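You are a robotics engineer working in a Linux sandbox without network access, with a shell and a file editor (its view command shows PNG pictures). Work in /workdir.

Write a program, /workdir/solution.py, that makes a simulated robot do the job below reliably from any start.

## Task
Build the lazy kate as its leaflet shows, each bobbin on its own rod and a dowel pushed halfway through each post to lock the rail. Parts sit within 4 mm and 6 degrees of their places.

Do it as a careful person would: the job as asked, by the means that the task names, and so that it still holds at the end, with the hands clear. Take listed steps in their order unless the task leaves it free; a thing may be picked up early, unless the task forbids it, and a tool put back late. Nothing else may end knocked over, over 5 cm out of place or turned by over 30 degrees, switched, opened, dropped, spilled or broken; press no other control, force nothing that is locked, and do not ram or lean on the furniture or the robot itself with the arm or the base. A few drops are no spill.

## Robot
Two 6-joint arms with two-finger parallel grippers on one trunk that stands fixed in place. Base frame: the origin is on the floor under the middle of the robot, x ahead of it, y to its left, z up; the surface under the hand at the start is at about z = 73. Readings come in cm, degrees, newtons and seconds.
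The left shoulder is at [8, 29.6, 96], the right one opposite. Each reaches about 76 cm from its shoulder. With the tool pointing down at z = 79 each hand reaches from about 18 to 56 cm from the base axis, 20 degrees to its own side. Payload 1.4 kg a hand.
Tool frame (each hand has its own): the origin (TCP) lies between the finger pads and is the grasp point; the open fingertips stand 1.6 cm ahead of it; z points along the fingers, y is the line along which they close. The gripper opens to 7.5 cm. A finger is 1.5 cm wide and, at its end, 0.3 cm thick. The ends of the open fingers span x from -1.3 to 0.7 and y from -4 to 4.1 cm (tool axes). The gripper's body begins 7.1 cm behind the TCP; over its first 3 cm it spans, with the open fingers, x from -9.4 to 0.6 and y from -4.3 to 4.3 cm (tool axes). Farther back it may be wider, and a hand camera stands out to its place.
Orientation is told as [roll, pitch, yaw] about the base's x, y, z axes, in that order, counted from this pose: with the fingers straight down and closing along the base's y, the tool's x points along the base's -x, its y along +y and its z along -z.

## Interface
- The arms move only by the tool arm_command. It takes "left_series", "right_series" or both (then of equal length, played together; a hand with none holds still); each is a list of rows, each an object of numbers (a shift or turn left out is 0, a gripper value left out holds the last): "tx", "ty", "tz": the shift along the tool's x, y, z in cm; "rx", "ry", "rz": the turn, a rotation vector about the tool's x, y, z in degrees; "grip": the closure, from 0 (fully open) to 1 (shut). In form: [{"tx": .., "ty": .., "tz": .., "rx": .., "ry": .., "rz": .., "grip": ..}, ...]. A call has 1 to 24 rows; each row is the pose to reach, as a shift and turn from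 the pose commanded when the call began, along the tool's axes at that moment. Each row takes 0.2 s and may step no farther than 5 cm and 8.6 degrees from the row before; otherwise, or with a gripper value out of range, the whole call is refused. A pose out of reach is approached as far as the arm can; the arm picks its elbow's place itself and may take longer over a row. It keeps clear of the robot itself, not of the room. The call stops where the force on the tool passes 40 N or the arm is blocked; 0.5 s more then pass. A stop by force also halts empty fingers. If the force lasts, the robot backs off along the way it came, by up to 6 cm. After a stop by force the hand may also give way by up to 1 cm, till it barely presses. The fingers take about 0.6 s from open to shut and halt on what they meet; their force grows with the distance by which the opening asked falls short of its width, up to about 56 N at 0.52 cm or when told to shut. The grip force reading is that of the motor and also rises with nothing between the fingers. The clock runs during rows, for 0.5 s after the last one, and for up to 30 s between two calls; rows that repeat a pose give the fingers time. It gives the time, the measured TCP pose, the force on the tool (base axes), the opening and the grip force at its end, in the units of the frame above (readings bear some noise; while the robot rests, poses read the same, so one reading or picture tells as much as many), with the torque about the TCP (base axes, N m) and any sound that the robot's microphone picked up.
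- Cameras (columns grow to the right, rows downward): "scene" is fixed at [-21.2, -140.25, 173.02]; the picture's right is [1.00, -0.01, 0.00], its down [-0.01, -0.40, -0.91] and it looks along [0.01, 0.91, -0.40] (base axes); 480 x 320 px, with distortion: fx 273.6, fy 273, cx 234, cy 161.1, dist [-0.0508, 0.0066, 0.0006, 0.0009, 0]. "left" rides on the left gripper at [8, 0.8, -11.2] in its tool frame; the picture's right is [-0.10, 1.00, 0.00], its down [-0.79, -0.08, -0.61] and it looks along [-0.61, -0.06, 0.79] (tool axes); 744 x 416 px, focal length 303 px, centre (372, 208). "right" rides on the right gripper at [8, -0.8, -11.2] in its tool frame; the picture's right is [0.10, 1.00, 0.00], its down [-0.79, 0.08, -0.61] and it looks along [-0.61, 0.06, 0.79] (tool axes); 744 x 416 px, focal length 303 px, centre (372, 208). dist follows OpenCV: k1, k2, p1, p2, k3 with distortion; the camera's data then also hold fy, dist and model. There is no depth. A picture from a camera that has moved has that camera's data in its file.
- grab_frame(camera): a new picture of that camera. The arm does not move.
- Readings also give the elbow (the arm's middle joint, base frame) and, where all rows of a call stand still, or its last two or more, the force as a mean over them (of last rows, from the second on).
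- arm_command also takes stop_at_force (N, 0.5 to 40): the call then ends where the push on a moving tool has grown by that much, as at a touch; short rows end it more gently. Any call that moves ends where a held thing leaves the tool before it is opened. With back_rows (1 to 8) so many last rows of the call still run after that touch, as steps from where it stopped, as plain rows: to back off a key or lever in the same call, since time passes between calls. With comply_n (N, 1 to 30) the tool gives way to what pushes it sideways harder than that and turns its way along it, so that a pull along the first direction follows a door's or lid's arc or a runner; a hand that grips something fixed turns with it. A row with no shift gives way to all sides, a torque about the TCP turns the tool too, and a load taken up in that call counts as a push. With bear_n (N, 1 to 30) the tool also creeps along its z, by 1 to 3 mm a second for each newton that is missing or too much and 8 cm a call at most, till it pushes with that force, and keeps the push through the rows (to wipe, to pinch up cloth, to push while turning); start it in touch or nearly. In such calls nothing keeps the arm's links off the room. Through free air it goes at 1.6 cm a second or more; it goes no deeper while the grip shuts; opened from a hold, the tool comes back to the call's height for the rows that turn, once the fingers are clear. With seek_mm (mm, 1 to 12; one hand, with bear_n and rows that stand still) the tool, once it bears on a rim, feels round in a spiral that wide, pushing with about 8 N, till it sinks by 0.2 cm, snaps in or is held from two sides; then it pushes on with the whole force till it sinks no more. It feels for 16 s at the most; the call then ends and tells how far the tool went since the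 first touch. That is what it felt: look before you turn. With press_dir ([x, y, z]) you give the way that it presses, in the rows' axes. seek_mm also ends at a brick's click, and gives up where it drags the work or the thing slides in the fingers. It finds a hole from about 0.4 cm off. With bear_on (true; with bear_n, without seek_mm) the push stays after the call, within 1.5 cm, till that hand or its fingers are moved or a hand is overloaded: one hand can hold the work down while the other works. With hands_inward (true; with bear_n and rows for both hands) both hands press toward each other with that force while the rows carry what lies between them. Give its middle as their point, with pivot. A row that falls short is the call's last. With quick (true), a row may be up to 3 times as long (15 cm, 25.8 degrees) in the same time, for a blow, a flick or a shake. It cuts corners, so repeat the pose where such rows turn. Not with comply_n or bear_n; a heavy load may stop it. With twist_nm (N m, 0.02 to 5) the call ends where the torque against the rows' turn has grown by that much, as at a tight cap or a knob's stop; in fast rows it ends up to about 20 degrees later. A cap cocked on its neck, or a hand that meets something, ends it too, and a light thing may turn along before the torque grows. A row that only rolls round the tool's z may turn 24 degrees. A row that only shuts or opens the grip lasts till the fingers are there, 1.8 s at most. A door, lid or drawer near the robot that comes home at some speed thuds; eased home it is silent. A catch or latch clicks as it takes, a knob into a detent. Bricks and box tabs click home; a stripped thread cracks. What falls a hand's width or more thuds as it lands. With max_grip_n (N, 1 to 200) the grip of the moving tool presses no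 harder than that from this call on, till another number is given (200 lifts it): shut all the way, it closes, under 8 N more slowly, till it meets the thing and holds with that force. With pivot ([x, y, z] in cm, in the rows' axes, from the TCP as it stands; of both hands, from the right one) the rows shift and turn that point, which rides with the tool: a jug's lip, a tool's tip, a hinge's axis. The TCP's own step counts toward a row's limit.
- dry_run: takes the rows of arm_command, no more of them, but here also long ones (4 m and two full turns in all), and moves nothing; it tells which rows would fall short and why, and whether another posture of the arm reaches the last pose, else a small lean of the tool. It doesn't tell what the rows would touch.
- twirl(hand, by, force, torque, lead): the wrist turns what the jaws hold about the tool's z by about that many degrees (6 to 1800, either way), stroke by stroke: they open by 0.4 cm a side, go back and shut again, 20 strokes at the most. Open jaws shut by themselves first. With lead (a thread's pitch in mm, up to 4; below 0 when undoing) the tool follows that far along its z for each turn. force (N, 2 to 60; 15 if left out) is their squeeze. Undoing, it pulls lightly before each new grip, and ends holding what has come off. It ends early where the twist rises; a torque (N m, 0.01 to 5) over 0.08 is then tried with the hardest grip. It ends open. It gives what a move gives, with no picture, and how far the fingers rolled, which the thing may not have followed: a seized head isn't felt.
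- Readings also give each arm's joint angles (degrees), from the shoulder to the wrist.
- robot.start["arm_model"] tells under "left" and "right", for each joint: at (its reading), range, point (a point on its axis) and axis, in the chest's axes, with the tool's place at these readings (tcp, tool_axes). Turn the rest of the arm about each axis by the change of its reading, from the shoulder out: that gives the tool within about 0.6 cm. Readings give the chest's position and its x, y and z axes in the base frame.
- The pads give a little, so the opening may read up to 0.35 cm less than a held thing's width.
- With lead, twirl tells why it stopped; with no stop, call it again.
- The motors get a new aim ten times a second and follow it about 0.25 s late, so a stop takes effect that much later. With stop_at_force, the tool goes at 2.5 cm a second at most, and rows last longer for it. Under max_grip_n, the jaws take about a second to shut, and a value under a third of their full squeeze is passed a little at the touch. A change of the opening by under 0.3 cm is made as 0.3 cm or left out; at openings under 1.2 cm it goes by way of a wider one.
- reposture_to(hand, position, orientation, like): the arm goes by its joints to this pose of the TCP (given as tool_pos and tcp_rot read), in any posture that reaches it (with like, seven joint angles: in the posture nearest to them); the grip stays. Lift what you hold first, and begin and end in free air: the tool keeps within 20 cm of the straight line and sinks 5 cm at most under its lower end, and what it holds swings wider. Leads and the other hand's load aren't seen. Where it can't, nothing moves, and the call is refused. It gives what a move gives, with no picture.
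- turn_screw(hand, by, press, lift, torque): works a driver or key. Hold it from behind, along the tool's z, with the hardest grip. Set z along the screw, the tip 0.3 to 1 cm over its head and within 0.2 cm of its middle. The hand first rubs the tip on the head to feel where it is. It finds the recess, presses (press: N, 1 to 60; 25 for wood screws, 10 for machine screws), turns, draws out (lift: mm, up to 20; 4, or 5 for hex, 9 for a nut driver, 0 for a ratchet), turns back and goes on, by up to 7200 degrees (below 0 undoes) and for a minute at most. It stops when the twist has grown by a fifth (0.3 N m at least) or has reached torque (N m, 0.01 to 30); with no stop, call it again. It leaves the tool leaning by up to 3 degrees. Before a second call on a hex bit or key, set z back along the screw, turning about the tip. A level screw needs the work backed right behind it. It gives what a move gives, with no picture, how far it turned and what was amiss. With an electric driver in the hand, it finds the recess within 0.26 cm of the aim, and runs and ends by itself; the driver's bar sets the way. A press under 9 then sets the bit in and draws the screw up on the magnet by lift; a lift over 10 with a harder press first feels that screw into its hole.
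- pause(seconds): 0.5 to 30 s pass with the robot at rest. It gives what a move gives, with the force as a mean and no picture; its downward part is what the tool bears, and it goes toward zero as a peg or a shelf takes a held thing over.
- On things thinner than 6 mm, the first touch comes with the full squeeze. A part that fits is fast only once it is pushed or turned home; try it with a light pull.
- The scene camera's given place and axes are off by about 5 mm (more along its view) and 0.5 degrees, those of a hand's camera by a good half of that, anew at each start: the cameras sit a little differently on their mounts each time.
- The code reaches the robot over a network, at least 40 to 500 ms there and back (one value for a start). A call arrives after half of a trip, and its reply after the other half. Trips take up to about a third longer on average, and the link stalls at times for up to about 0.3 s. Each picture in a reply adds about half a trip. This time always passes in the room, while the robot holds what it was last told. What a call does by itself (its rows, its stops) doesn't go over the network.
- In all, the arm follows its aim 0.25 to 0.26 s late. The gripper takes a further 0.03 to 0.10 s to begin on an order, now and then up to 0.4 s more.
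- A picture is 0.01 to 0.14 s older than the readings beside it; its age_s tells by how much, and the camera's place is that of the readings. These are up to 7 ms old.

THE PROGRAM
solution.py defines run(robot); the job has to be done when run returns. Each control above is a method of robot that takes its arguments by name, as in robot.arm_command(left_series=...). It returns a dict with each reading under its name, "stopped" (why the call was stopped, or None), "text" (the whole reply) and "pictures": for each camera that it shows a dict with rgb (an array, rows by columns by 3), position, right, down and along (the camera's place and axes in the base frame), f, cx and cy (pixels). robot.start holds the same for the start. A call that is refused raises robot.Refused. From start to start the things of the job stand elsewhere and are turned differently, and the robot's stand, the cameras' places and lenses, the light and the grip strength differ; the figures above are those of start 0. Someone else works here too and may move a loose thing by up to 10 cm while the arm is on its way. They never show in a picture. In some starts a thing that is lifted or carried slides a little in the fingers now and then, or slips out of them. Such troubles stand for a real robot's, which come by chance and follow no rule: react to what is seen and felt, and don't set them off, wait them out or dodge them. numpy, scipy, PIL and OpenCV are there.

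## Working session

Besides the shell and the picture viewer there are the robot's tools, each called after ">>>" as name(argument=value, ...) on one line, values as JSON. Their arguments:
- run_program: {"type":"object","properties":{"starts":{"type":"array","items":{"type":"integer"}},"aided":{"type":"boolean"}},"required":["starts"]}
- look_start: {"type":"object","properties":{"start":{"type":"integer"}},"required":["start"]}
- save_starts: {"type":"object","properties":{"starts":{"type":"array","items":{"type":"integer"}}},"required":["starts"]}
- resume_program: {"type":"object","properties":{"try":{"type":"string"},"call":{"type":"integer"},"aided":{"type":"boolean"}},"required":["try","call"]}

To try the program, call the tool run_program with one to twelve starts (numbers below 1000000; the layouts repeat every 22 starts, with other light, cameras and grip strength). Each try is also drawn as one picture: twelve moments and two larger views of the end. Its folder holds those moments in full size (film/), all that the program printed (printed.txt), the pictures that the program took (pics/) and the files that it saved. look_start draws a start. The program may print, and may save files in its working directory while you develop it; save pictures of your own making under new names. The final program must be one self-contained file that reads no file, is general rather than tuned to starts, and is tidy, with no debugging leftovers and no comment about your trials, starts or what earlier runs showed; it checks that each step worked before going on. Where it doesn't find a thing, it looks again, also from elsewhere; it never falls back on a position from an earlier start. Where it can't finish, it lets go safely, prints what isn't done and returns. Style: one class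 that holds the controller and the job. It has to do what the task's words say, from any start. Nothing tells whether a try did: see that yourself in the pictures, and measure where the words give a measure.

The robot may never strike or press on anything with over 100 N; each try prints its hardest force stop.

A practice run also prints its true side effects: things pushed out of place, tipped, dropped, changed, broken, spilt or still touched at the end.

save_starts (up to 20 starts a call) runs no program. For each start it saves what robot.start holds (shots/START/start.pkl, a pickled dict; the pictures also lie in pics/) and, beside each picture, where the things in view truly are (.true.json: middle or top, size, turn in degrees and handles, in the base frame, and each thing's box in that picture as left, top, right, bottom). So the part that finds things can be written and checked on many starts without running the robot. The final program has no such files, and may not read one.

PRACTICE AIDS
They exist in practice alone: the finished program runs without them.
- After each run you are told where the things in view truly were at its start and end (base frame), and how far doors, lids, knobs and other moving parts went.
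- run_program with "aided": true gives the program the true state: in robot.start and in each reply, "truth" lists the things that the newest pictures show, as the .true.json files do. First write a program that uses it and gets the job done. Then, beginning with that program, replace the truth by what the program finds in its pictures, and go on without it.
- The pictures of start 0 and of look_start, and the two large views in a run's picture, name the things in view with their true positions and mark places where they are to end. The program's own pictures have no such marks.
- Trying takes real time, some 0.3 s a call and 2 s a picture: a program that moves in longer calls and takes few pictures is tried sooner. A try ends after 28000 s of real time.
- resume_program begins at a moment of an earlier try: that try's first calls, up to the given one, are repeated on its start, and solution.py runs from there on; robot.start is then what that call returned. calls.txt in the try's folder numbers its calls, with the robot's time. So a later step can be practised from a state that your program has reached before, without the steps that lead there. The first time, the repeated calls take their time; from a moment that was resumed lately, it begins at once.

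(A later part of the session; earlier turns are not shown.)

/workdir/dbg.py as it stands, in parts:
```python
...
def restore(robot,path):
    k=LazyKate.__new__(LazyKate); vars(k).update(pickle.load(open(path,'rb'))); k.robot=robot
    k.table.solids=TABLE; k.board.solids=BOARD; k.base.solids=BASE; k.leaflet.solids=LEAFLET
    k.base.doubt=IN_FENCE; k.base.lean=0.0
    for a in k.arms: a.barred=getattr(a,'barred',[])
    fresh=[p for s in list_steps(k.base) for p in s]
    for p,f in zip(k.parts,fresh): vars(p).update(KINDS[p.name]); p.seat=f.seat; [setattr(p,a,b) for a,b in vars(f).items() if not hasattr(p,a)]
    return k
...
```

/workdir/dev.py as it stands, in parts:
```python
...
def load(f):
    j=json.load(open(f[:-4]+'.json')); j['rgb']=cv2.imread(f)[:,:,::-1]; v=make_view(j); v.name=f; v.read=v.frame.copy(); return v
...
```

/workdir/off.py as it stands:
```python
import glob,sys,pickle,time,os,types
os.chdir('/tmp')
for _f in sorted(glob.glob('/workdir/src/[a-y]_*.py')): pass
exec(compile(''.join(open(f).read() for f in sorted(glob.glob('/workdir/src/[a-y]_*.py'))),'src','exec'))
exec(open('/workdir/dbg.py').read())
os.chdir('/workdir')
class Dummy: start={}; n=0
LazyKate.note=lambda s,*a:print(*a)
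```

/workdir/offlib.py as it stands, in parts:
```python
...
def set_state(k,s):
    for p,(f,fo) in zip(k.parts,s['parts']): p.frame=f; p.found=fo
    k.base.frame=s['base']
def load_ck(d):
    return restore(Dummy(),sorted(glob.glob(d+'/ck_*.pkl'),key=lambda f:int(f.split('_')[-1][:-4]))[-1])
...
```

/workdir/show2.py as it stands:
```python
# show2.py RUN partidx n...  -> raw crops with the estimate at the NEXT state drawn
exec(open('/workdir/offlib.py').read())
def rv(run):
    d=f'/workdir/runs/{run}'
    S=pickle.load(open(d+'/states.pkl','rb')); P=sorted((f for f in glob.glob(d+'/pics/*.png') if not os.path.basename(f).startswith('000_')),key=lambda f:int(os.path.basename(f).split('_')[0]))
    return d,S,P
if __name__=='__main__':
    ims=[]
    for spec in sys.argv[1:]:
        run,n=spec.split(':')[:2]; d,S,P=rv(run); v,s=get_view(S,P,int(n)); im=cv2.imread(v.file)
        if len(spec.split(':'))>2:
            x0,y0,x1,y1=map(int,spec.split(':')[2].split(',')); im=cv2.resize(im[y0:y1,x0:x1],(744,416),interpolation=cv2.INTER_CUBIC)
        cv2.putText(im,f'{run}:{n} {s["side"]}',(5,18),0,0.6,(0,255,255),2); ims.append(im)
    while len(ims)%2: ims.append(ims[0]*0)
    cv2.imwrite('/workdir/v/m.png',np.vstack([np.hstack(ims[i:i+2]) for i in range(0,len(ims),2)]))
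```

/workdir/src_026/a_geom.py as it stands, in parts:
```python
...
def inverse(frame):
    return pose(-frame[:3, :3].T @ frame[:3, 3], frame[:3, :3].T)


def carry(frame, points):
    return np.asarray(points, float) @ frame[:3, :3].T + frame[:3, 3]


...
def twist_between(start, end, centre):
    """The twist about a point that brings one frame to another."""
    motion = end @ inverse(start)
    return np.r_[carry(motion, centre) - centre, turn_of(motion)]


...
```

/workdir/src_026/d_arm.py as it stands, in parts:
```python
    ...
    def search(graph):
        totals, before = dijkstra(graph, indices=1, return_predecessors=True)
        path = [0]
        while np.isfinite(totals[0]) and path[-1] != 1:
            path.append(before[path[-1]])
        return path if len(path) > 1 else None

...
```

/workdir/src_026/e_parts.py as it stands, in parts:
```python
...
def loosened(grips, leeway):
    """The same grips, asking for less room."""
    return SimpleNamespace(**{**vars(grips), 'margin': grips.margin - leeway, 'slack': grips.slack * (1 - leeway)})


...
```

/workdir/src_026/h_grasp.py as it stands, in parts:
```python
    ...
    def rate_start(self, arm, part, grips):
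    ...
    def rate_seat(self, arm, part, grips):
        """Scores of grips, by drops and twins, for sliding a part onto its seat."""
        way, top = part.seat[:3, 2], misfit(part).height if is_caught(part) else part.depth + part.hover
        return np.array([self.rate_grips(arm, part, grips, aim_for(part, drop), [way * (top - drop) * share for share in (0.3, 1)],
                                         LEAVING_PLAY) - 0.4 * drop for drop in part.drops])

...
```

```bash
cd /workdir && n=$(grep -n "STEP rod" runs/026_start44/notes.txt | head -1 | cut -d: -f1); tail -n +$n runs/026_start44/notes.txt | grep -v -E "anchor|route|steady" | cut -c1-250 | head -120
```

```text
[85] STEP rod ck_85.pkl t=154.0 cpu=25
[85] PLAN rod left 10.3 grip [0. 0. 7.] toolz [ 0.77  0.   -0.64] drop 0.0 stop None
[86] t=157.0 left n=1 {'max_grip_n': 200} tool=[-2.12 12.8  17.46] F=[2.3, -0.5, 0.1] gap=2.62 
[87] t=160.9 left n=15  tool=[ 5.61 23.92 10.74] F=[0.8, -0.4, 1.4] gap=2.62 
[88] sight rod True 0.89 120 [ 0.   -0.01  0.    0.02  0.16 -0.  ]
[89] t=163.4 left n=5  tool=[ 8.13 23.98  8.65] F=[0.8, 0.4, 2.1] gap=2.62 
[90] sight rod True 0.84 102 [ 0.27 -0.02 -0.    0.12  0.26  0.  ]
[91] t=166.1 left n=6 {'stop_at_force': 15} tool=[10.34 24.02  7.11] F=[-3.0, -0.4, 0.5] gap=2.62 
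[91] miss [ 0.12 -0.04  0.02]
[92] t=167.4 left n=1 {'max_grip_n': 200} tool=[10.33 23.99  7.11] F=[-1.0, -0.3, 1.7] gap=0.66 
[93] t=170.1 left n=9  tool=[10.22 24.04 10.96] F=[0.7, -0.5, -2.6] gap=0.66 
[94] held own rod True 0.87 60 [-0.14 -0.02  0.13  0.21  1.22  0.  ]
[94] PLAN rod left 4.9 grip [0.09 0.01 7.1 ] toolz [ 0.76 -0.01 -0.65] drop 0.0 stop None
[95] t=175.3 right n=18  tool=[-18.69 -41.43  28.95] F=[2.4, -0.7, 1.3] gap=7.5 
[96] t=179.4 left n=16  tool=[ 1.05 -6.76 15.1 ] F=[0.1, 0.9, 0.8] gap=0.66 
[97] t=182.7 right n=12  tool=[ -8.68 -24.62  14.64] F=[-0.3, -0.4, 1.6] gap=7.5 
[99] SLID [ 0.05 -0.19 -0.12 -0.95 -0.36  0.48] 44 51
[99] held own rod True 0.57 81 [-0.03  0.02 -0.   -0.16 -0.28 -0.  ]
[99] held witness rod True 0.8 40 [ 0.01 -0.    0.05  0.09  0.02 -0.  ]
[99] sight base True 0.91 147 [ 0.03 -0.01 -0.    0.03 -0.04 -0.  ]
[99] OFF height=7.55 aside=0.43 angle=1.52 rise=0.00 est [ 0.81 -6.92 15.55] true [ 0.8 -6.7 15.6] tilt 0 | host est [ 0.03 -0.01  1.2 ] true [0.  0.  1.2] tilt 0 doubt [0.   0.02 0.  ]
[100] t=188.0 left n=9 {'stop_at_force': 15} tool=[ 1.65 -7.19 11.41] F=[2.3, -1.8, 0.0] gap=0.66 
[102] SLID [-0.11 -0.12 -0.37 -2.07 -2.81  0.63] 33 41
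[102] held own rod True 0.54 72 [-0.14  0.08 -0.16  0.69  0.79 -0.03]
[102] held witness rod True 0.81 37 [ 0.16 -0.1  -0.07 -0.07 -0.03  0.04]
[102] sight base True 0.94 204 [ 0.03 -0.01 -0.01  0.02 -0.03  0.  ]
[102] OFF height=3.74 aside=0.20 angle=3.23 rise=0.00 est [ 1.11 -7.18 11.74] true [ 1.4 -6.9 11.7] tilt 1 | host est [ 0.03 -0.01  1.19] true [0.  0.  1.2] tilt 0 doubt [-0.01  0.01  0.  ]
[103] t=192.4 left n=9 {'stop_at_force': 15} tool=[ 1.85 -6.97 10.  ] F=[-0.2, -0.6, 2.1] gap=0.66 
[105] held own rod True 0.37 79 [ 0.06  0.02 -0.01  0.37  0.03 -0.08]
[105] held witness rod True 0.6 40 [ 0.09 -0.05  0.03  0.76  1.11 -0.05]
[105] sight base True 0.94 218 [ 0.03 -0.01 -0.01  0.03 -0.03  0.01]
[105] OFF height=2.42 aside=0.14 angle=0.43 rise=0.00 est [ 1.37 -7.02 10.41] true [ 1.6 -6.7 10.4] tilt 4 | host est [ 0.03 -0.01  1.19] true [0.  0.  1.2] tilt 0 doubt [-0.01  0.01  0.  ]
[105] ERR [-0.   -0.14  0.  ]
[106] t=196.8 left n=9 {'stop_at_force': 15} tool=[ 1.73 -6.9   9.96] F=[0.3, -1.3, 0.7] gap=0.66 
[108] held own rod True 0.36 78 [ 0.04  0.03 -0.01  0.11  0.04 -0.07]
[108] held witness rod True 0.64 39 [ 0.04 -0.02  0.04  0.65  0.94 -0.03]
[108] sight base True 0.95 218 [ 0.03 -0.01 -0.01  0.02 -0.03  0.02]
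[108] OFF height=2.50 aside=0.11 angle=0.38 rise=0.00 est [ 1.32 -6.95 10.5 ] true [ 1.5 -6.6 10.4] tilt 4 | host est [ 0.03 -0.01  1.19] true [0.  0.  1.2] tilt 0 doubt [-0.01  0.01  0.  ]
[108] ERR [ 0.07 -0.08  0.  ]
[109] t=202.0 left n=14 {'stop_at_force': 12} tool=[ 2.17 -7.14  9.15] F=[-2.0, 2.6, 8.2] gap=0.66 
[111] SLID [ 2.25  0.12  1.59 -0.73  2.96  1.02] 22 29
[111] held own rod True 0.41 58 [ 0.07 -0.05 -0.02 -0.14 -0.22  0.04]
[111] held witness rod True 0.76 33 [ 0.05 -0.02  0.01  1.73  2.67 -0.15]
[111] sight base True 0.91 217 [ 0.03 -0.01 -0.01  0.02 -0.02  0.01]
[111] OFF height=-1.32 aside=0.31 angle=3.85 rise=0.00 est [ 1.51 -7.15  6.68] true [ 1.9 -6.9  9.4] tilt 6 | host est [ 0.03 -0.01  1.19] true [0.  0.  1.2] tilt 0 doubt [-0.    0.01  0.  ]
[112] t=206.1 left n=7 {'stop_at_force': 12} tool=[ 1.6  -6.82  9.52] F=[2.4, -0.9, -2.8] gap=0.66 
[114] held own rod False 0.34 73 [ 0.05 -0.01  0.07 -0.53  0.41 -0.11]
[114] held witness rod True 0.72 39 [ 0.06 -0.03  0.01  0.76  1.09 -0.06]
[114] sight base True 0.91 214 [ 0.03 -0.01 -0.    0.02 -0.02  0.  ]
[114] OFF height=-0.79 aside=0.17 angle=1.94 rise=0.00 est [ 1.07 -6.94  7.2 ] true [ 1.3 -6.6  9.9] tilt 5 | host est [ 0.03 -0.01  1.2 ] true [0.  0.  1.2] tilt 0 doubt [-0.01  0.01  0.  ]
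[115] t=209.0 left n=1 {'max_grip_n': 200} tool=[ 1.6  -6.79  9.43] F=[0.5, 0.0, -1.5] gap=1.46 
[116] t=211.4 left n=8  tool=[-1.98 -4.4  12.92] F=[2.2, -1.4, -1.4] gap=1.46 
[118] seated rod [(0.13, 158, -0.89), (0.12, 165, -0.11), (0.12, 166, -0.02)]
[119] t=218.2 left n=21  tool=[-5.95 -1.51 14.14] F=[-3.9, 1.8, -0.2] gap=1.46 
[120] seated rod [(0.25, 73, -0.89), (0.28, 82, -0.08), (0.38, 98, 1.85)]
[121] seated rod [(0.4, 192, 1.59), (0.33, 158, 0.06), (0.41, 192, 1.76)]
[122] t=221.6 right n=5  tool=[-11.06 -19.78  19.13] F=[1.2, 0.3, -0.4] gap=7.5 
[123] seated rod [(0.34, 293, 2.09), (0.26, 247, -0.01), (0.35, 303, 2.08)]
[123] sight base True 0.98 338 [ 0.02 -0.01  0.    0.04 -0.05 -0.01]
[123] CONFIRM rod False height=1.51 aside=0.98 angle=8.43 rise=0.00 est [ 0.94 -7.95  9.51] true [ 8.6 -9.2  2.1] tilt 103 axial 0.04
[123] TROUBLE the rod does not sit right
[123] AGAIN rod 
[124] t=224.3 right n=4  tool=[-12.6  -22.96  13.67] F=[-0.3, 1.0, 1.4] gap=7.5 
[125] detect rod  0.0 10 -4.2 True 0.75 [ 2.62 -9.74  9.5 ] [-0.66 -0.45  6.8 ]
[125] detect rod  0.0 0 -0.0 True 6.0 [26.06 -2.31  0.39] [0. 0. 0.]
[125] detect rod  0.0 0 -0.0 True 6.0 [31.22 -0.24  0.39] [0. 0. 0.]
[125] detect rod tilted 0.0 0 -2.0 True 6.0 [26.06 -2.31  0.39] [0. 0. 0.]
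[125] detect rod tilted 0.0 0 -2.0 True 6.0 [31.22 -0.24  0.39] [0. 0. 0.]
[126] t=228.3 right n=12  tool=[-23.23  -9.34  15.9 ] F=[-1.9, -2.7, -0.5] gap=7.5 
[127] detect rod  0.27 30 -3.3 True -0.88 [  0.63 -11.67   9.49] [-1.54  0.14 -1.01]
[127] detect rod  0.0 0 -0.0 True 6.0 [28.34 -5.76  0.39] [0. 0. 0.]
[127] detect rod  0.0 0 -0.0 True 6.0 [27.96 -3.61  0.39] [0. 0. 0.]
[127] detect rod  0.27 45 -2.1 True 2.45 [-5.03  3.75  2.76] [-0.35  0.13 10.52]
[127] detect rod  0.42 12 1.2 True 0.83 [-2.93  4.8   2.8 ] [-0.09  0.07 -1.06]
[127] detect rod tilted 0.0 0 -2.0 True 6.0 [25.54 -5.98  1.45] [0. 0. 0.]
[127] detect rod tilted 0.5 8 -1.5 True 6.0 [25.17 -3.92  1.46] [-1.25  1.48 -0.21]
[127] detect rod tilted 0.25 40 -9.6 True 2.36 [-5.13  3.45  2.89] [-1.57  1.81  6.88]
[128] t=233.8 right n=18  tool=[ -0.79 -21.    21.81] F=[-3.8, -0.9, -1.9] gap=7.5 
[129] detect rod  0.0 20 -6.0 True 2.48 [ 0.94 -7.95  9.51] [ 0.  0. -0.]
[129] detect rod  0.0 0 -0.0 True 5.91 [21.25 -8.75  0.39] [0. 0. 0.]
[129] detect rod  0.0 0 -0.0 True 6.0 [21.16 -8.26  0.39] [0. 0. 0.]
[129] detect rod  0.0 0 -0.0 True 6.0 [22.19 -7.81  0.39] [0. 0. 0.]
[129] detect rod  0.0 0 -0.0 True 6.0 [22.62 -6.42  0.39] [0. 0. 0.]
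[129] detect rod  0.0 0 -0.0 True 6.0 [21.55 -3.65  0.39] [0. 0. 0.]
[129] detect rod  0.0 0 -0.0 True 6.0 [21.84 -3.47  0.39] [0. 0. 0.]
[129] detect rod  0.0 0 -0.0 True 5.81 [16.93 -7.5   0.39] [0. 0. 0.]
[129] detect rod tilted 0.48 69 0.6 True 4.13 [19.25 -9.32  1.96] [0.21 0.01 0.18]
[129] detect rod tilted 0.55 73 5.9 True 4.67 [19.17 -8.75  2.03] [3.9  0.01 4.22]
[129] detect rod tilted 0.11 47 -17.7 True 4.24 [19.97 -8.52  2.28] [ 0.49 -0.08 -0.26]
[130] t=240.3 left n=24  tool=[10.35  6.05 18.02] F=[-7.6, 0.4, -1.9] gap=1.46 
[131] t=241.6 left n=2  tool=[10.82  5.88 18.3 ] F=[-5.1, 1.3, -1.3] gap=1.46 
[132] detect rod  0.49 74 12.2 True 4.44 [19.21 -8.83  2.05] [-1.08 -0.04 -2.45]
[132] detect rod  0.11 66 -13.3 True -0.0 [ 0.41 -7.24  2.76] [ 0.35 -0.07  9.85]
[132] detect rod  0.18 60 -7.1 True 4.11 [-5.48 -7.    2.82] [ -0.06  -0.01 -12.01]
[132] detect rod  1.0 30 20.9 True 4.46 [ 6.11 -1.91  0.39] [-0.05 -0.    0.02]
[132] detect rod  0.0 66 -19.8 True 0.93 [-0.21 -5.54  2.79] [0. 0. 0.]
[132] detect rod  0.0 0 -0.0 True 2.36 [-5.88 -5.29  0.99] [0. 0. 0.]
[132] detect rod  0.0 0 -0.0 True 1.67 [-5.88 -5.29  0.99] [0. 0. 0.]
[132] detect rod  0.04 24 -6.5 True 6.0 [-13.72 -50.48  -0.49] [0.1  0.18 1.62]
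[132] detect rod tilted 0.04 72 -30.7 True 2.7 [-1.68 -7.22  2.85] [-0.51  0.19 -0.5 ]
[132] detect rod tilted 0.39 67 -5.5 True 4.41 [-5.33 -6.78  3.72] [ -8.11  -2.95 -15.53]
[132] detect rod tilted 1.0 30 14.8 True 4.49 [ 6.1  -1.78  0.45] [-0.48 -0.    0.03]
[133] t=248.1 right n=23  tool=[  6.64 -19.18  16.25] F=[-7.4, 0.1, -1.0] gap=7.5 
[134] detect rod  0.82 39 19.4 True 4.53 [ 6.16 -1.9   0.4 ] [ 0.59 -0.   -0.04]
[134] detect rod  0.0 0 -0.0 True 6.0 [23.99 -5.94  0.39] [0. 0. 0.]
[134] detect rod  0.0 0 -6.4 True 6.0 [24.79 -4.11  0.4 ] [ -0.25  -4.23 -14.36]
[134] detect rod  0.82 39 18.9 True 4.6 [ 6.16 -1.82  0.37] [ 0.96  0.   -0.01]
[134] detect rod  0.74 38 14.9 True 5.58 [ 6.15 -0.23  0.37] [1.15 0.   0.05]
[134] detect rod  0.0 0 -0.0 True 0.02 [-10.32  28.71   0.39] [0. 0. 0.]
[134] detect rod  0.0 0 -5.2 True 4.3 [-3.95 14.96 -0.19] [ -1.47  -3.11 -18.82]
[134] detect rod  0.0 0 -0.0 True 3.07 [-2.52  5.88  2.79] [0. 0. 0.]
[134] detect rod tilted 0.44 16 -2.0 True 6.0 [22.68 -8.06  2.07] [-0.03 -0.02 -1.98]
[134] detect rod tilted 0.05 19 -9.4 True 6.0 [22.84 -8.94  2.05] [-1.84 -2.4  -2.39]
[134] detect rod tilted 0.61 61 8.2 True 4.12 [ 6.22 -2.7   1.68] [ 8.79  0.   -0.34]
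[134] TROUBLE no hand can get at the rod
[134] AGAIN rod 
[135] t=253.2 left n=15  tool=[-10.53  -4.3   18.67] F=[2.1, -3.3, 0.9] gap=1.46 
[136] detect rod  0.0 0 -0.0 True 4.5 [ 6.16 -1.9   0.39] [0. 0. 0.]
[136] detect rod  0.0 0 -0.0 True 6.0 [25.82 -8.43  0.39] [0. 0. 0.]
[136] detect rod  0.0 0 -0.0 True 6.0 [26.66 -8.11  0.39] [0. 0. 0.]
```

```bash
cd /workdir && python show2.py 026_start44:98 026_start44:99 026_start44:101 026_start44:102 026_start44:110 026_start44:111 && sed -n '/^def draw(/,$p' dev.py; cat mkcases.py; cat t19.py | head -60
```

```text
def draw(v,bodies,scene,box=None,scale=2,width=2):
    im=cv2.resize(v.rgb[:,:,::-1].astype(np.uint8),None,fx=scale,fy=scale,interpolation=cv2.INTER_CUBIC)
    e=outline(v,bodies,scene)
    if len(e.points):
        px=project(v,e.points)[0]; f,s=find_edges(v,e,width); ok=(np.abs(((f-px)*e.normal).sum(1))<1.2)&(s>.3)
        for p,o,k in zip(px,ok,e.kind): cv2.circle(im,tuple(((p+.5)*scale*16-8).astype(int)),14 if scale>1.5 else 8,((0,255,0) if k!=1 else (255,255,0)) if o else (255,0,255),-1,cv2.LINE_AA,4)
    if box: im=im[int(max(box[1],0)*scale):int(box[3]*scale),int(max(box[0],0)*scale):int(box[2]*scale)]
    im=im.copy(); cv2.putText(im,os.path.basename(getattr(v,'name',''))[:-4],(4,14),0,.5,(0,255,255),1)
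    return im
def sheet(ims,out,cols=2):
    h=max(i.shape[0] for i in ims); w=max(i.shape[1] for i in ims); ims=[np.pad(i,((0,h-i.shape[0]),(0,w-i.shape[1]),(0,0))) for i in ims]
    while len(ims)%cols: ims.append(ims[0]*0)
    cv2.imwrite(out,np.vstack([np.hstack(ims[k:k+cols]) for k in range(0,len(ims),cols)]))
# collects held-part cases from runs -> cases.pkl
__name__='x'
exec(open('/workdir/show2.py').read())
import re
cases=[]
for d in sorted(glob.glob('/workdir/runs/023_*')):
    run=os.path.basename(d); _,S,P=rv(run); byn={s['n']:s for s in S}
    L=open(d+'/notes.txt').read().split('\n'); cks=sorted(int(f.split('_')[-1][:-4]) for f in glob.glob(d+'/ck_*.pkl'))
    names=[p.name for p in restore(Dummy(),f'{d}/ck_{cks[0]}.pkl').parts]
    for i,l in enumerate(L):
        m=re.match(r'\[(\d+)\] held own (.*?) (True|False|None)',l)
        if not m: continue
        n=int(m[1]); two='witness' in L[i+1]; slid='SLID' in L[i-1]
        idx=[c for c in cks if c<=n]; ck=idx[-1]; idx=len(idx)-1
        if idx>15 or names[idx]!=m[2]: continue
        err=None
        if two:
            o=next((x for x in L[i:i+9] if 'OFF' in x),''); mm=re.search(r'OFF.*?est \[(.*?)\] true \[(.*?)\]',o)
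            if mm: err=np.linalg.norm(np.array(mm[1].split(),float)-np.array(mm[2].split(),float))
        cases.append(dict(run=run,ns=[n-1,n] if two else [n],idx=idx,ck=ck,slid=slid,err=err,name=m[2]))
pickle.dump(cases,open('cases.pkl','wb'))
from collections import Counter
print(Counter((c['name'],len(c['ns'])) for c in cases))
# hold tracker harness: t19.py stride [name regex] [part 0/1]
__name__='x'
exec(open('/workdir/show2.py').read())
import re,copy
from collections import defaultdict
cases=pickle.load(open('cases.pkl','rb')); stride=int(sys.argv[1]); rx=sys.argv[2] if len(sys.argv)>2 else ''
half=int(sys.argv[3]) if len(sys.argv)>3 else None
LOG=[]
LazyKate.note=lambda s,*a:LOG.append(a)
cache={}
def setup(c):
    if c['run'] not in cache: cache[c['run']]=rv(c['run'])
    d,S,P=cache[c['run']]; k=restore(Dummy(),f"{d}/ck_{c['ck']}.pkl"); k.unknown=[]
    vs=[get_view(S,P,n) for n in c['ns']]; set_state(k,vs[-1][1]); views=[]
    for v,s in vs:
        a=k.left if s['side']=='left' else k.right; put(a,s['tool']); a.gap=s['gap']; a.bend=a.bend@inverse(a.tool)@s['tool']; locate(a); v.arm=a; views.append(v)
    arm=views[0].arm; p=k.parts[c['idx']]; arm.part=p; p.found=True; arm.width=arm.gap+0.1; set_hold(arm,p.frame,0.1,1.5)
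    return k,arm,p,views
def dist(p,A,B):
    pts=np.array([(0,0,0),(0,0,p.length)]) if p.name!='rail' else np.array([(0,-14,0),(0,14,0)])
    return np.linalg.norm(carry(A,pts)-carry(B,pts),axis=1).max()
def trial(k,arm,p,views,frame):
    keep=copy.deepcopy({a:b for a,b in vars(arm).items() if a not in('part','linkage')}); f0=p.frame
    set_hold(arm,frame,0.1,1.5); LOG.clear(); k.track_held(arm,views); r=p.frame; sl=[l for l in LOG if l[0]=='SLID']
    vars(arm).update(keep); p.frame=f0; return r,sl
if os.environ.get('LIB') is None:
  rng=np.random.default_rng(1); stat=defaultdict(lambda:np.zeros(4)); t0=time.process_time(); cnt=defaultdict(int); tot=0
  for c in cases:
    if not re.search(rx,c['name']+str(len(c['ns']))) or (c['err'] or 0)>0.3 or (c['run'],c['name']) in (('023_start1','rail'),('023_start3','post'),('023_start6','post')): continue
    key=(c['name'].split()[-1],len(c['ns'])); cnt[key]+=1
    N=sum(1 for x in cases if (x['name'].split()[-1],len(x['ns']))==key); every=max(1,N//stride)
    if cnt[key]%every: continue
    tot+=1; seeds=rng.uniform(size=4)
    if half is not None and tot%2!=half: continue
    k,arm,p,views=setup(c); f0=p.frame
    ref,sl=trial(k,arm,p,views,f0); jump=dist(p,ref,f0)>0.7
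    if jump: print('JUMP',c['run'],c['ns'],c['name'],sl,'was slid' if c['slid'] else '')
    y=arm.tool[:3,1]; down=unit(-Z+y*y[2]); size=0.5+2.1*seeds[0] if p.name not in('washer','rail','dowel','peg') else 0.3+0.5*seeds[0]
    tw=np.r_[down*size,y*(seeds[1]-0.5)*16]
    base=f0 if jump else ref
    r,sl=trial(k,arm,p,views,twisted(base,-tw,arm.tool[:3,3])); bad=dist(p,r,base)>0.5
    if bad: print('MISS',c['run'],c['ns'],c['name'],'slide %.1f %.0f'%(size,(seeds[1]-0.5)*16),'left %.1f'%dist(p,r,base),[(s[1],s[2:]) for s in sl])
    stat[key]+=(1,jump,bad,0)
  for key,v in stat.items(): print(key,v[:3])
  print('cpu',time.process_time()-t0)
```

View /workdir/v/m.png

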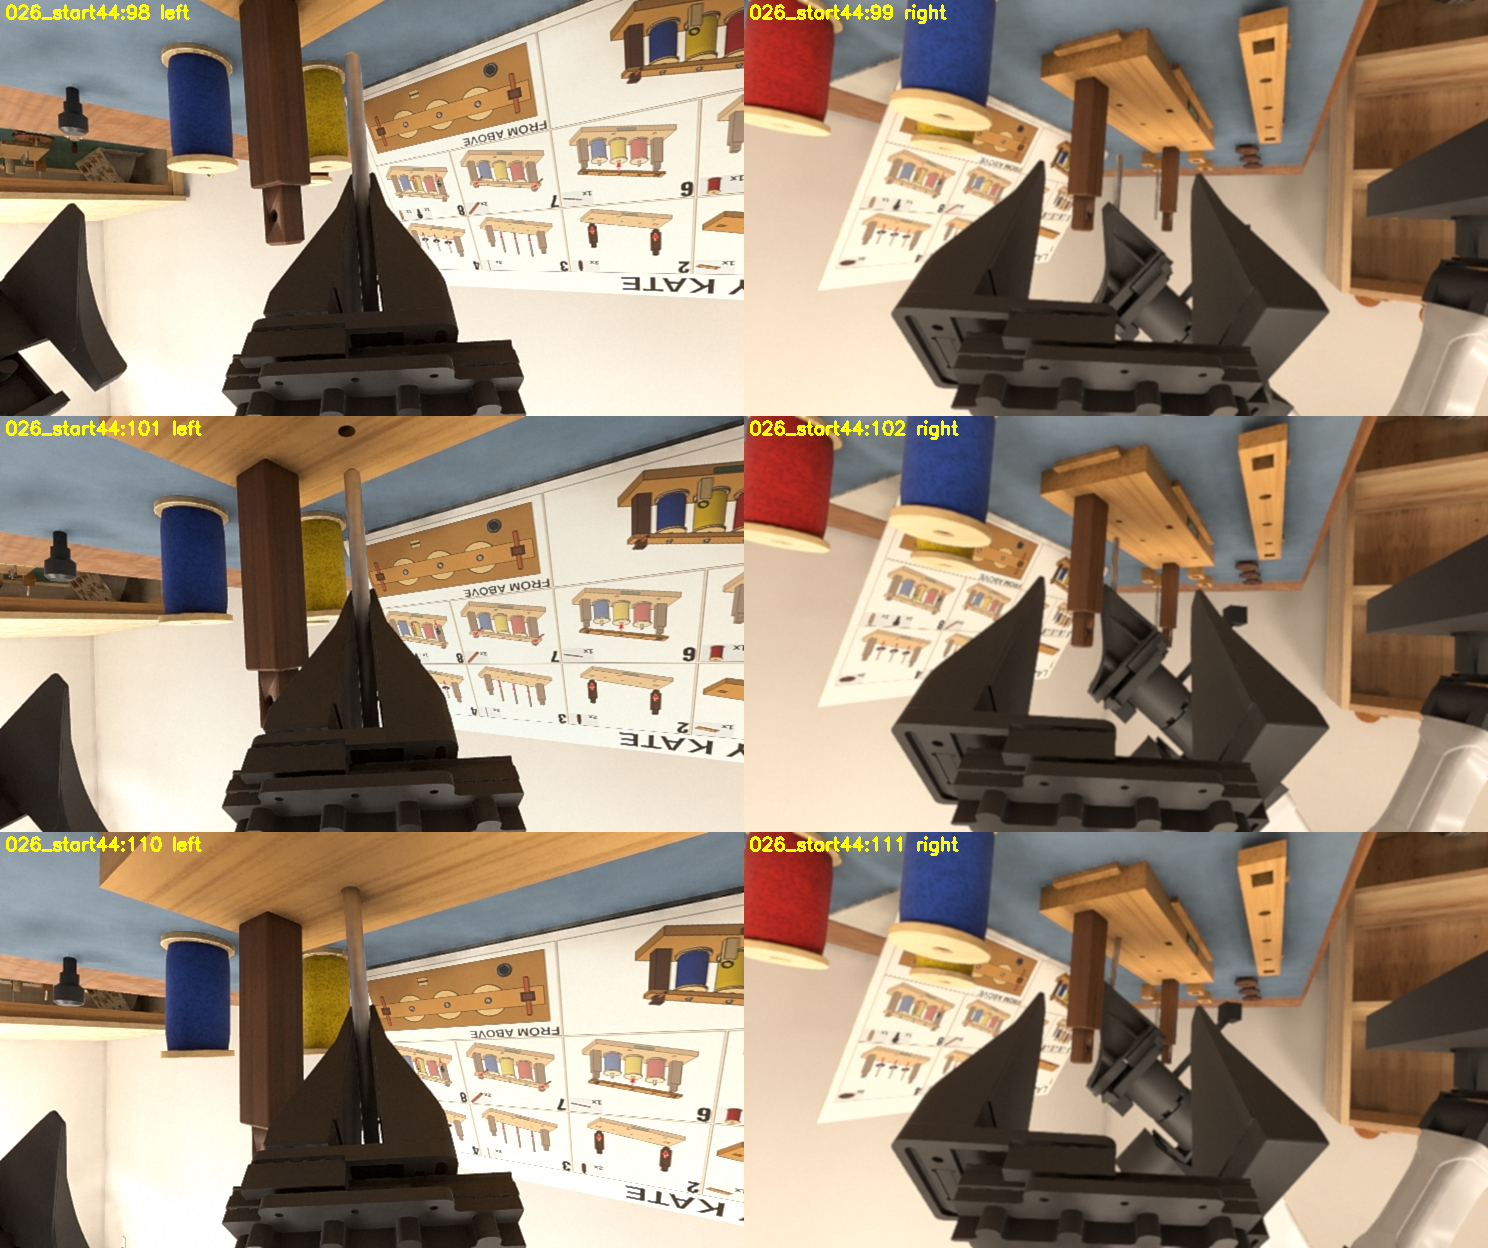

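```bash
cd /workdir && cat > t29.py <<'E'
import re,glob,numpy as np,sys
for f in sorted(sum((glob.glob(f'runs/{r}_*/notes.txt') for r in sys.argv[1:]),[])):
    L=open(f).read().split('\n'); step=''
    for i,l in enumerate(L):
        m=re.search(r'STEP (\w+)',l)
        if m: step=m[1]
        m=re.search(r'SLID \[(.*?)\] (\S+) (\S+)',l)
        if not m: continue
        v=np.array(m[1].split(),float)
        o=next((x for x in L[i:i+40] if 'OFF' in x),''); mm=re.search(r'height=(\S+).*?est \[(.*?)\] true \[(.*?)\]',o)
        if not mm: continue
        e=np.array(mm[2].split(),float)-np.array(mm[3].split(),float)
        if np.linalg.norm(e)>0.33 or abs(v[1])>0.1 or (step in('yellow','red','blue','guide','peg','rail','washer') and np.linalg.norm(v[:3])>0.5): print(f[5:-10],step,l[:70],'h',mm[1],'err',e.round(2))
E
python t29.py 024 025 026
cat > t30.py <<'E'
exec(open('/workdir/offlib.py').read())
d='/workdir/runs/026_start31'; S=pickle.load(open(d+'/states.pkl','rb'))
k=load_ck(d); s=next(s for s in S if s['n']==624); s0=next(s for s in S if s['n']==622); set_state(k,s0)
p=k.parts[15]; p.found=True; print(p.frame, [ (q.name,carry(q.frame,q.middle)) for q in k.parts if not q.seated])
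for lee in (0,.2,.45,.6):
    for a in k.arms:
        g=loosened(p.grips,lee); r=k.rate_start(a,p,g); t=k.rate_seat(a,p,g)
        print(lee,a.side,np.isfinite(r).sum(),np.isfinite(t).sum(),(np.isfinite(r).any(1)&np.isfinite(t).any((0,2))).sum())
E
python t30.py
```

```text
024_start1 rod [161] SLID [ 0.34  0.01  0.21 -0.05 -0.15  0.04] 28 34 h 2.05 err [ 0.01 -0.03 -0.34]
024_start11 rod [146] SLID [ 1.26 -0.01  1.56 -0.35 -0.06  0.21] 35 43 h 0.54 err [-0.04 -0.03 -1.96]
024_start14 rod [118] SLID [ 2.5   0.04  1.29  0.29  1.   -0.15] 14 22 h -3.12 err [-0.22  0.28 -3.12]
024_start14 rod [122] SLID [-0.32 -0.06  0.56 -0.05  6.79  0.17] 50 60 h 7.38 err [-0.24  0.2  -3.02]
024_start14 rod [128] SLID [ 0.76 -0.04  0.4  -0.03  0.31  0.05] 59 65 h 1.59 err [ 0.02 -0.08 -3.81]
024_start14 rod [167] SLID [ 1.95 -0.01  2.01  0.15  0.48 -0.14] 4 10 h -2.83 err [-0.13  0.09 -2.84]
024_start14 rod [179] SLID [  0.31  -0.08   0.4   -0.86 -17.8   -0.35] 0 6 h 0.92 err [-0.06 -0.08  0.91]
024_start14 rod [182] SLID [ 0.2   0.05 -0.74 -1.66  7.95 -1.35] 3 10 h 0.92 err [-0.06 -0.08  0.91]
024_start14 rod [194] SLID [ 0.01  0.01 -0.4   0.78  9.34  0.42] 6 12 h 0.98 err [ 0.01 -0.09  1.07]
024_start14 rod [232] SLID [ 0.59  0.02  0.54  0.05  0.04 -0.06] 22 31 h 0.07 err [-0.05 -0.02 -0.83]
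024_start15 rod [105] SLID [ 0.46  0.02  0.31  0.05  0.02 -0.02] 26 33 h 1.76 err [ 0.07 -0.02 -0.65]
024_start16 post [72] SLID [ 0.21  0.03  0.46 -0.27  1.12 -0.43] 60 70 h 1.81 err [ 0.02 -0.02 -0.69]
024_start16 rod [111] SLID [ 1.71  0.05  1.01 -0.02  1.42  0.14] 20 28 h -1.69 err [-0.28  0.14 -1.99]
024_start17 rod [103] SLID [ 0.33 -0.02  0.23 -0.14 -0.33  0.08] 10 15 h 0.37 err [-0.05 -0.01 -0.43]
024_start17 washer [233] SLID [-0.09 -0.    0.19  0.13 -1.18 -0.04] 2 10 h 5.12 err [ 0.23 -0.15 -0.33]
024_start4 blue [348] SLID [-0.04  0.12  0.06  0.48  0.74 -0.01] 39 46 h 0.36 err [-0.02 -0.06 -0.05]
024_start7 post [68] SLID [ 0.26 -0.01  0.48 -0.07  0.59 -0.22] 64 73 h 1.84 err [ 0.05  0.04 -0.56]
024_start8 washer [225] SLID [-0.36  0.01  0.32 -0.15 -0.79 -0.29] 17 24 h 16.19 err [ 0.44  0.03 -0.17]
024_start9 post [74] SLID [ 0.24 -0.    0.51 -0.04  1.09  0.33] 54 65 h 1.72 err [-0.1  -0.01 -0.69]
025_start10 rod [139] SLID [ 1.29  0.01  1.53 -0.16  1.11  0.13] 17 23 h -1.06 err [-0.24  0.19 -2.06]
025_start11 rod [172] SLID [ 2.29  0.01  1.59  0.15  1.2  -0.15] 17 22 h -2.87 err [-0.32 -0.06 -2.87]
025_start11 yellow [289] SLID [ 0.68 -0.02  0.77 -1.43 -2.17  0.93] 15 54 h 15.56 err [-0.04  0.15  0.06]
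025_start19 rod [108] SLID [ 1.54 -0.02  1.28  0.03  0.33 -0.04] 23 31 h -1.15 err [ 0.01  0.04 -2.08]
025_start2 post [71] SLID [ 0.19 -0.02  0.59  1.32  0.7   2.2 ] 44 60 h 1.75 err [ 0.02 -0.02 -0.55]
025_start2 post [74] SLID [ 0.01 -0.02  0.03 -0.81  1.09 -0.87] 39 57 h 2.23 err [-0.03  0.04 -0.57]
025_start2 rod [138] SLID [ 2.77  0.03  1.59  0.23  1.42 -0.18] 18 25 h -3.29 err [-0.22  0.28 -3.3 ]
025_start20 rod [133] SLID [-0.    0.02 -0.09 -1.04  8.57 -1.16] 16 36 h 1.76 err [-0.03 -0.02  0.36]
025_start20 rod [166] SLID [-0.28 -0.06  0.4   0.54  7.21  1.07] 22 30 h 1.69 err [ 0.52 -0.03  0.  ]
025_start20 washer [222] SLID [-0.38 -0.07  0.45  0.2  -0.33  0.97] 19 23 h 15.65 err [ 0.68 -0.16 -0.22]
025_start21 post [78] SLID [ 0.27  0.08  0.42 -1.44  1.58 -2.35] 53 68 h 1.15 err [-0.04 -0.01 -0.66]
025_start21 rod [191] SLID [ 1.55 -0.01  1.26  0.01  0.48 -0.04] 28 34 h -1.12 err [-0.02 -0.05 -2.02]
025_start6 post [79] SLID [ 0.32  0.04  0.51 -0.6   0.44 -0.62] 53 61 h -0.64 err [-0.07  0.03 -0.64]
025_start6 rod [103] SLID [-0.07 -0.   -0.22  0.16 -1.87  0.2 ] 39 47 h 2.21 err [-0.04 -0.05 -0.39]
026_start23 rod [110] SLID [ 0.24 -0.01  0.23 -0.1   0.53  0.11] 33 42 h 2.21 err [-0.05 -0.08 -0.5 ]
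026_start23 rod [159] SLID [ 1.34 -0.04  1.48  0.01  0.24 -0.06] 21 26 h -1.16 err [ 0.03 -0.06 -1.95]
026_start26 guide [608] SLID [ 0.38 -0.   -0.47 -0.96 -5.95 -0.34] 13 20 h 5.25 err [-0.23  0.04 -0.02]
026_start26 guide [620] SLID [1.43 0.05 1.36 0.08 0.2  0.15] -6 1 h -1.86 err [-0.26  0.02 -1.93]
026_start27 rod [140] SLID [ 2.15 -0.    1.78  0.05  0.14 -0.07] 37 43 h -0.53 err [-0.07  0.01 -2.72]
026_start30 post [70] SLID [0.23 0.   0.42 0.11 0.43 0.13] 60 69 h 1.73 err [ 0.02  0.04 -0.57]
026_start35 rod [174] SLID [ 0.03 -0.   -0.18  0.19  5.68  0.28] 33 44 h 1.80 err [-0.15 -0.07  0.3 ]
026_start39 post [31] SLID [ 0.1   0.01  0.62 -1.49  2.23 -0.8 ] 40 49 h 6.27 err [ 0.07  0.04 -0.74]
026_start39 post [77] SLID [ 0.29 -0.04  0.55  0.69  0.42  1.23] 52 62 h 1.64 err [ 0.02  0.03 -0.66]
026_start39 rod [151] SLID [ 0.46 -0.    0.53 -0.26  0.84  0.19] 38 44 h 1.92 err [-0.04 -0.03 -0.68]
026_start39 rod [157] SLID [-0.25 -0.02 -0.22  0.26 11.8   0.26] 17 40 h 1.22 err [-0.07  0.06 -0.49]
026_start39 rod [177] SLID [ 0.18 -0.01  0.2  -0.18 10.11  0.35] 8 24 h 0.38 err [-0.14 -0.02 -0.32]
026_start42 rod [167] SLID [ 1.57  0.02  1.16  0.19  0.04 -0.67] 17 24 h -2.14 err [-0.15  0.03 -2.14]
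026_start44 rod [99] SLID [ 0.05 -0.19 -0.12 -0.95 -0.36  0.48] 44 51 h 7.55 err [ 0.01 -0.22 -0.05]
026_start44 rod [102] SLID [-0.11 -0.12 -0.37 -2.07 -2.81  0.63] 33 41 h 3.74 err [-0.29 -0.28  0.04]
026_start44 rod [111] SLID [ 2.25  0.12  1.59 -0.73  2.96  1.02] 22 29 h -1.32 err [-0.39 -0.25 -2.72]
[[  0.    -0.01  -1.     5.63]
 [  0.02   1.    -0.01 -36.58]
 [  1.    -0.02   0.     0.58]
 [  0.     0.     0.     1.  ]] [('guide', array([  1.4 , -36.61,   0.59]))]
0 left 0 10 0
0 right 0 8 0
0.2 left 0 12 0
0.2 right 0 12 0
0.45 left 0 12 0
0.45 right 0 12 0
0.6 left 0 13 0
0.6 right 0 13 0
```

```bash
cd /workdir && cat > mkcases.py <<'E'
# collects held-part cases from runs -> cases.pkl
__name__='x'
exec(open('/workdir/show2.py').read())
import re
cases=[]
for d in sorted(sum((glob.glob(f'/workdir/runs/{r}_*') for r in sys.argv[1:]),[])):
    if not os.path.exists(d+'/states.pkl'): continue
    run=os.path.basename(d); _,S,P=rv(run); byn={s['n']:s for s in S}
    L=open(d+'/notes.txt').read().split('\n'); cks=sorted(int(f.split('_')[-1][:-4]) for f in glob.glob(d+'/ck_*.pkl'))
    parts=restore(Dummy(),f'{d}/ck_{cks[0]}.pkl').parts; names=[p.name for p in parts]
    for i,l in enumerate(L):
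        m=re.match(r'\[(\d+)\] held own (.*?) (True|False|None)',l)
        if not m: continue
        n=int(m[1]); two='witness' in L[i+1]; slid='SLID' in L[i-1]
        idx=[c for c in cks if c<=n]; ck=idx[-1]; idx=len(idx)-1
        if idx>15 or names[idx]!=m[2]: continue
        err=true=None
        if two:
            o=next((x for x in L[i:i+9] if 'OFF' in x),''); mm=re.search(r'OFF.*?est \[(.*?)\] true \[(.*?)\]',o)
            if mm: true=np.array(mm[2].split(),float); err=np.linalg.norm(np.array(mm[1].split(),float)-true)
        s=byn[n-1 if two else n]; hold=inverse(s['tool'])@s['parts'][idx][0]; p=parts[idx]
        G=(p.twins[:,None]@p.grips.poses).reshape(-1,4,4); D=hold@G
        g=G[np.argmin(np.linalg.norm((D-np.eye(4))*(3,3,3,1),axis=(1,2)))]
        cases.append(dict(run=run,ns=[n-1,n] if two else [n],idx=idx,ck=ck,slid=slid,err=err,true=true,name=m[2],grip=g,off=twist_between(inverse(g),hold,np.zeros(3))))
pickle.dump(cases,open('cases.pkl','wb'))
from collections import Counter
print(Counter((c['name'],len(c['ns'])) for c in cases))
for nm in ('post','rod','washer','bobbin','rail','dowel','peg','guide'):
    a=np.array([c['off'] for c in cases if nm in c['name'] and len(c['ns'])==2]); print(nm,len(a),'med',np.median(a,0),'p68',np.percentile(abs(a),68,0),'p95',np.percentile(abs(a),95,0),'p99',np.percentile(abs(a),99,0))
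E
python mkcases.py 024 025 026
```

```text
Counter({('dowel', 2): 834, ('rod', 2): 629, ('washer', 2): 613, ('post', 2): 435, ('peg', 2): 202, ('yellow bobbin', 2): 201, ('red bobbin', 2): 188, ('blue bobbin', 2): 187, ('rail', 2): 184, ('guide', 2): 172, ('dowel', 1): 150, ('washer', 1): 108, ('rod', 1): 107, ('post', 1): 73, ('yellow bobbin', 1): 48, ('red bobbin', 1): 38, ('blue bobbin', 1): 36, ('rail', 1): 35, ('peg', 1): 33, ('guide', 1): 33})
post 435 med [ 0.13  0.   -0.08  0.11 -0.27  0.15] p68 [0.21 0.02 0.16 0.61 0.95 0.72] p95 [0.4  0.05 0.37 1.53 2.72 2.06] p99 [0.53 0.07 0.45 2.03 4.5  2.8 ]
rod 629 med [ 0.16 -0.   -0.1  -0.03  0.29  0.05] p68 [0.26 0.02 0.18 0.23 0.78 0.26] p95 [0.5  0.04 0.36 0.66 3.43 0.64] p99 [0.66 0.07 0.54 2.8  4.9  1.32]
washer 613 med [-0.02  0.   -0.06  0.11  0.46 -0.07] p68 [0.15 0.03 0.13 0.32 0.67 0.25] p95 [0.32 0.06 0.23 0.91 1.3  0.62] p99 [0.42 0.09 0.28 1.66 4.1  0.98]
bobbin 576 med [ 0.08 -0.02 -0.14 -0.07 -0.09 -0.02] p68 [0.2  0.04 0.21 0.43 0.8  0.42] p95 [0.39 0.07 0.38 1.03 2.17 0.81] p99 [0.47 0.11 0.51 1.17 3.76 1.17]
rail 184 med [ 0.01  0.01 -0.01  0.18  0.13  0.08] p68 [0.07 0.02 0.08 0.43 0.28 0.26] p95 [0.22 0.04 0.14 0.77 0.48 0.5 ] p99 [0.25 0.07 0.19 0.87 0.56 0.61]
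dowel 834 med [ 0.01 -0.   -0.04 -0.   -0.46 -0.01] p68 [0.13 0.01 0.1  0.19 0.9  0.3 ] p95 [0.25 0.03 0.2  0.49 2.55 0.77] p99 [0.32 0.04 0.39 1.05 4.02 1.1 ]
peg 202 med [ 0.03  0.   -0.18  0.05  0.48 -0.04] p68 [0.14 0.02 0.27 0.31 1.09 0.33] p95 [0.33 0.05 0.58 1.   2.36 1.26] p99 [0.45 0.07 0.75 1.42 3.92 1.63]
guide 172 med [ 0.2   0.01 -0.24  0.46  0.63  0.42] p68 [0.27 0.02 0.29 0.77 1.02 0.64] p95 [0.38 0.03 0.46 1.3  1.71 1.09] p99 [0.63 0.04 0.51 1.56 4.97 1.27]
```

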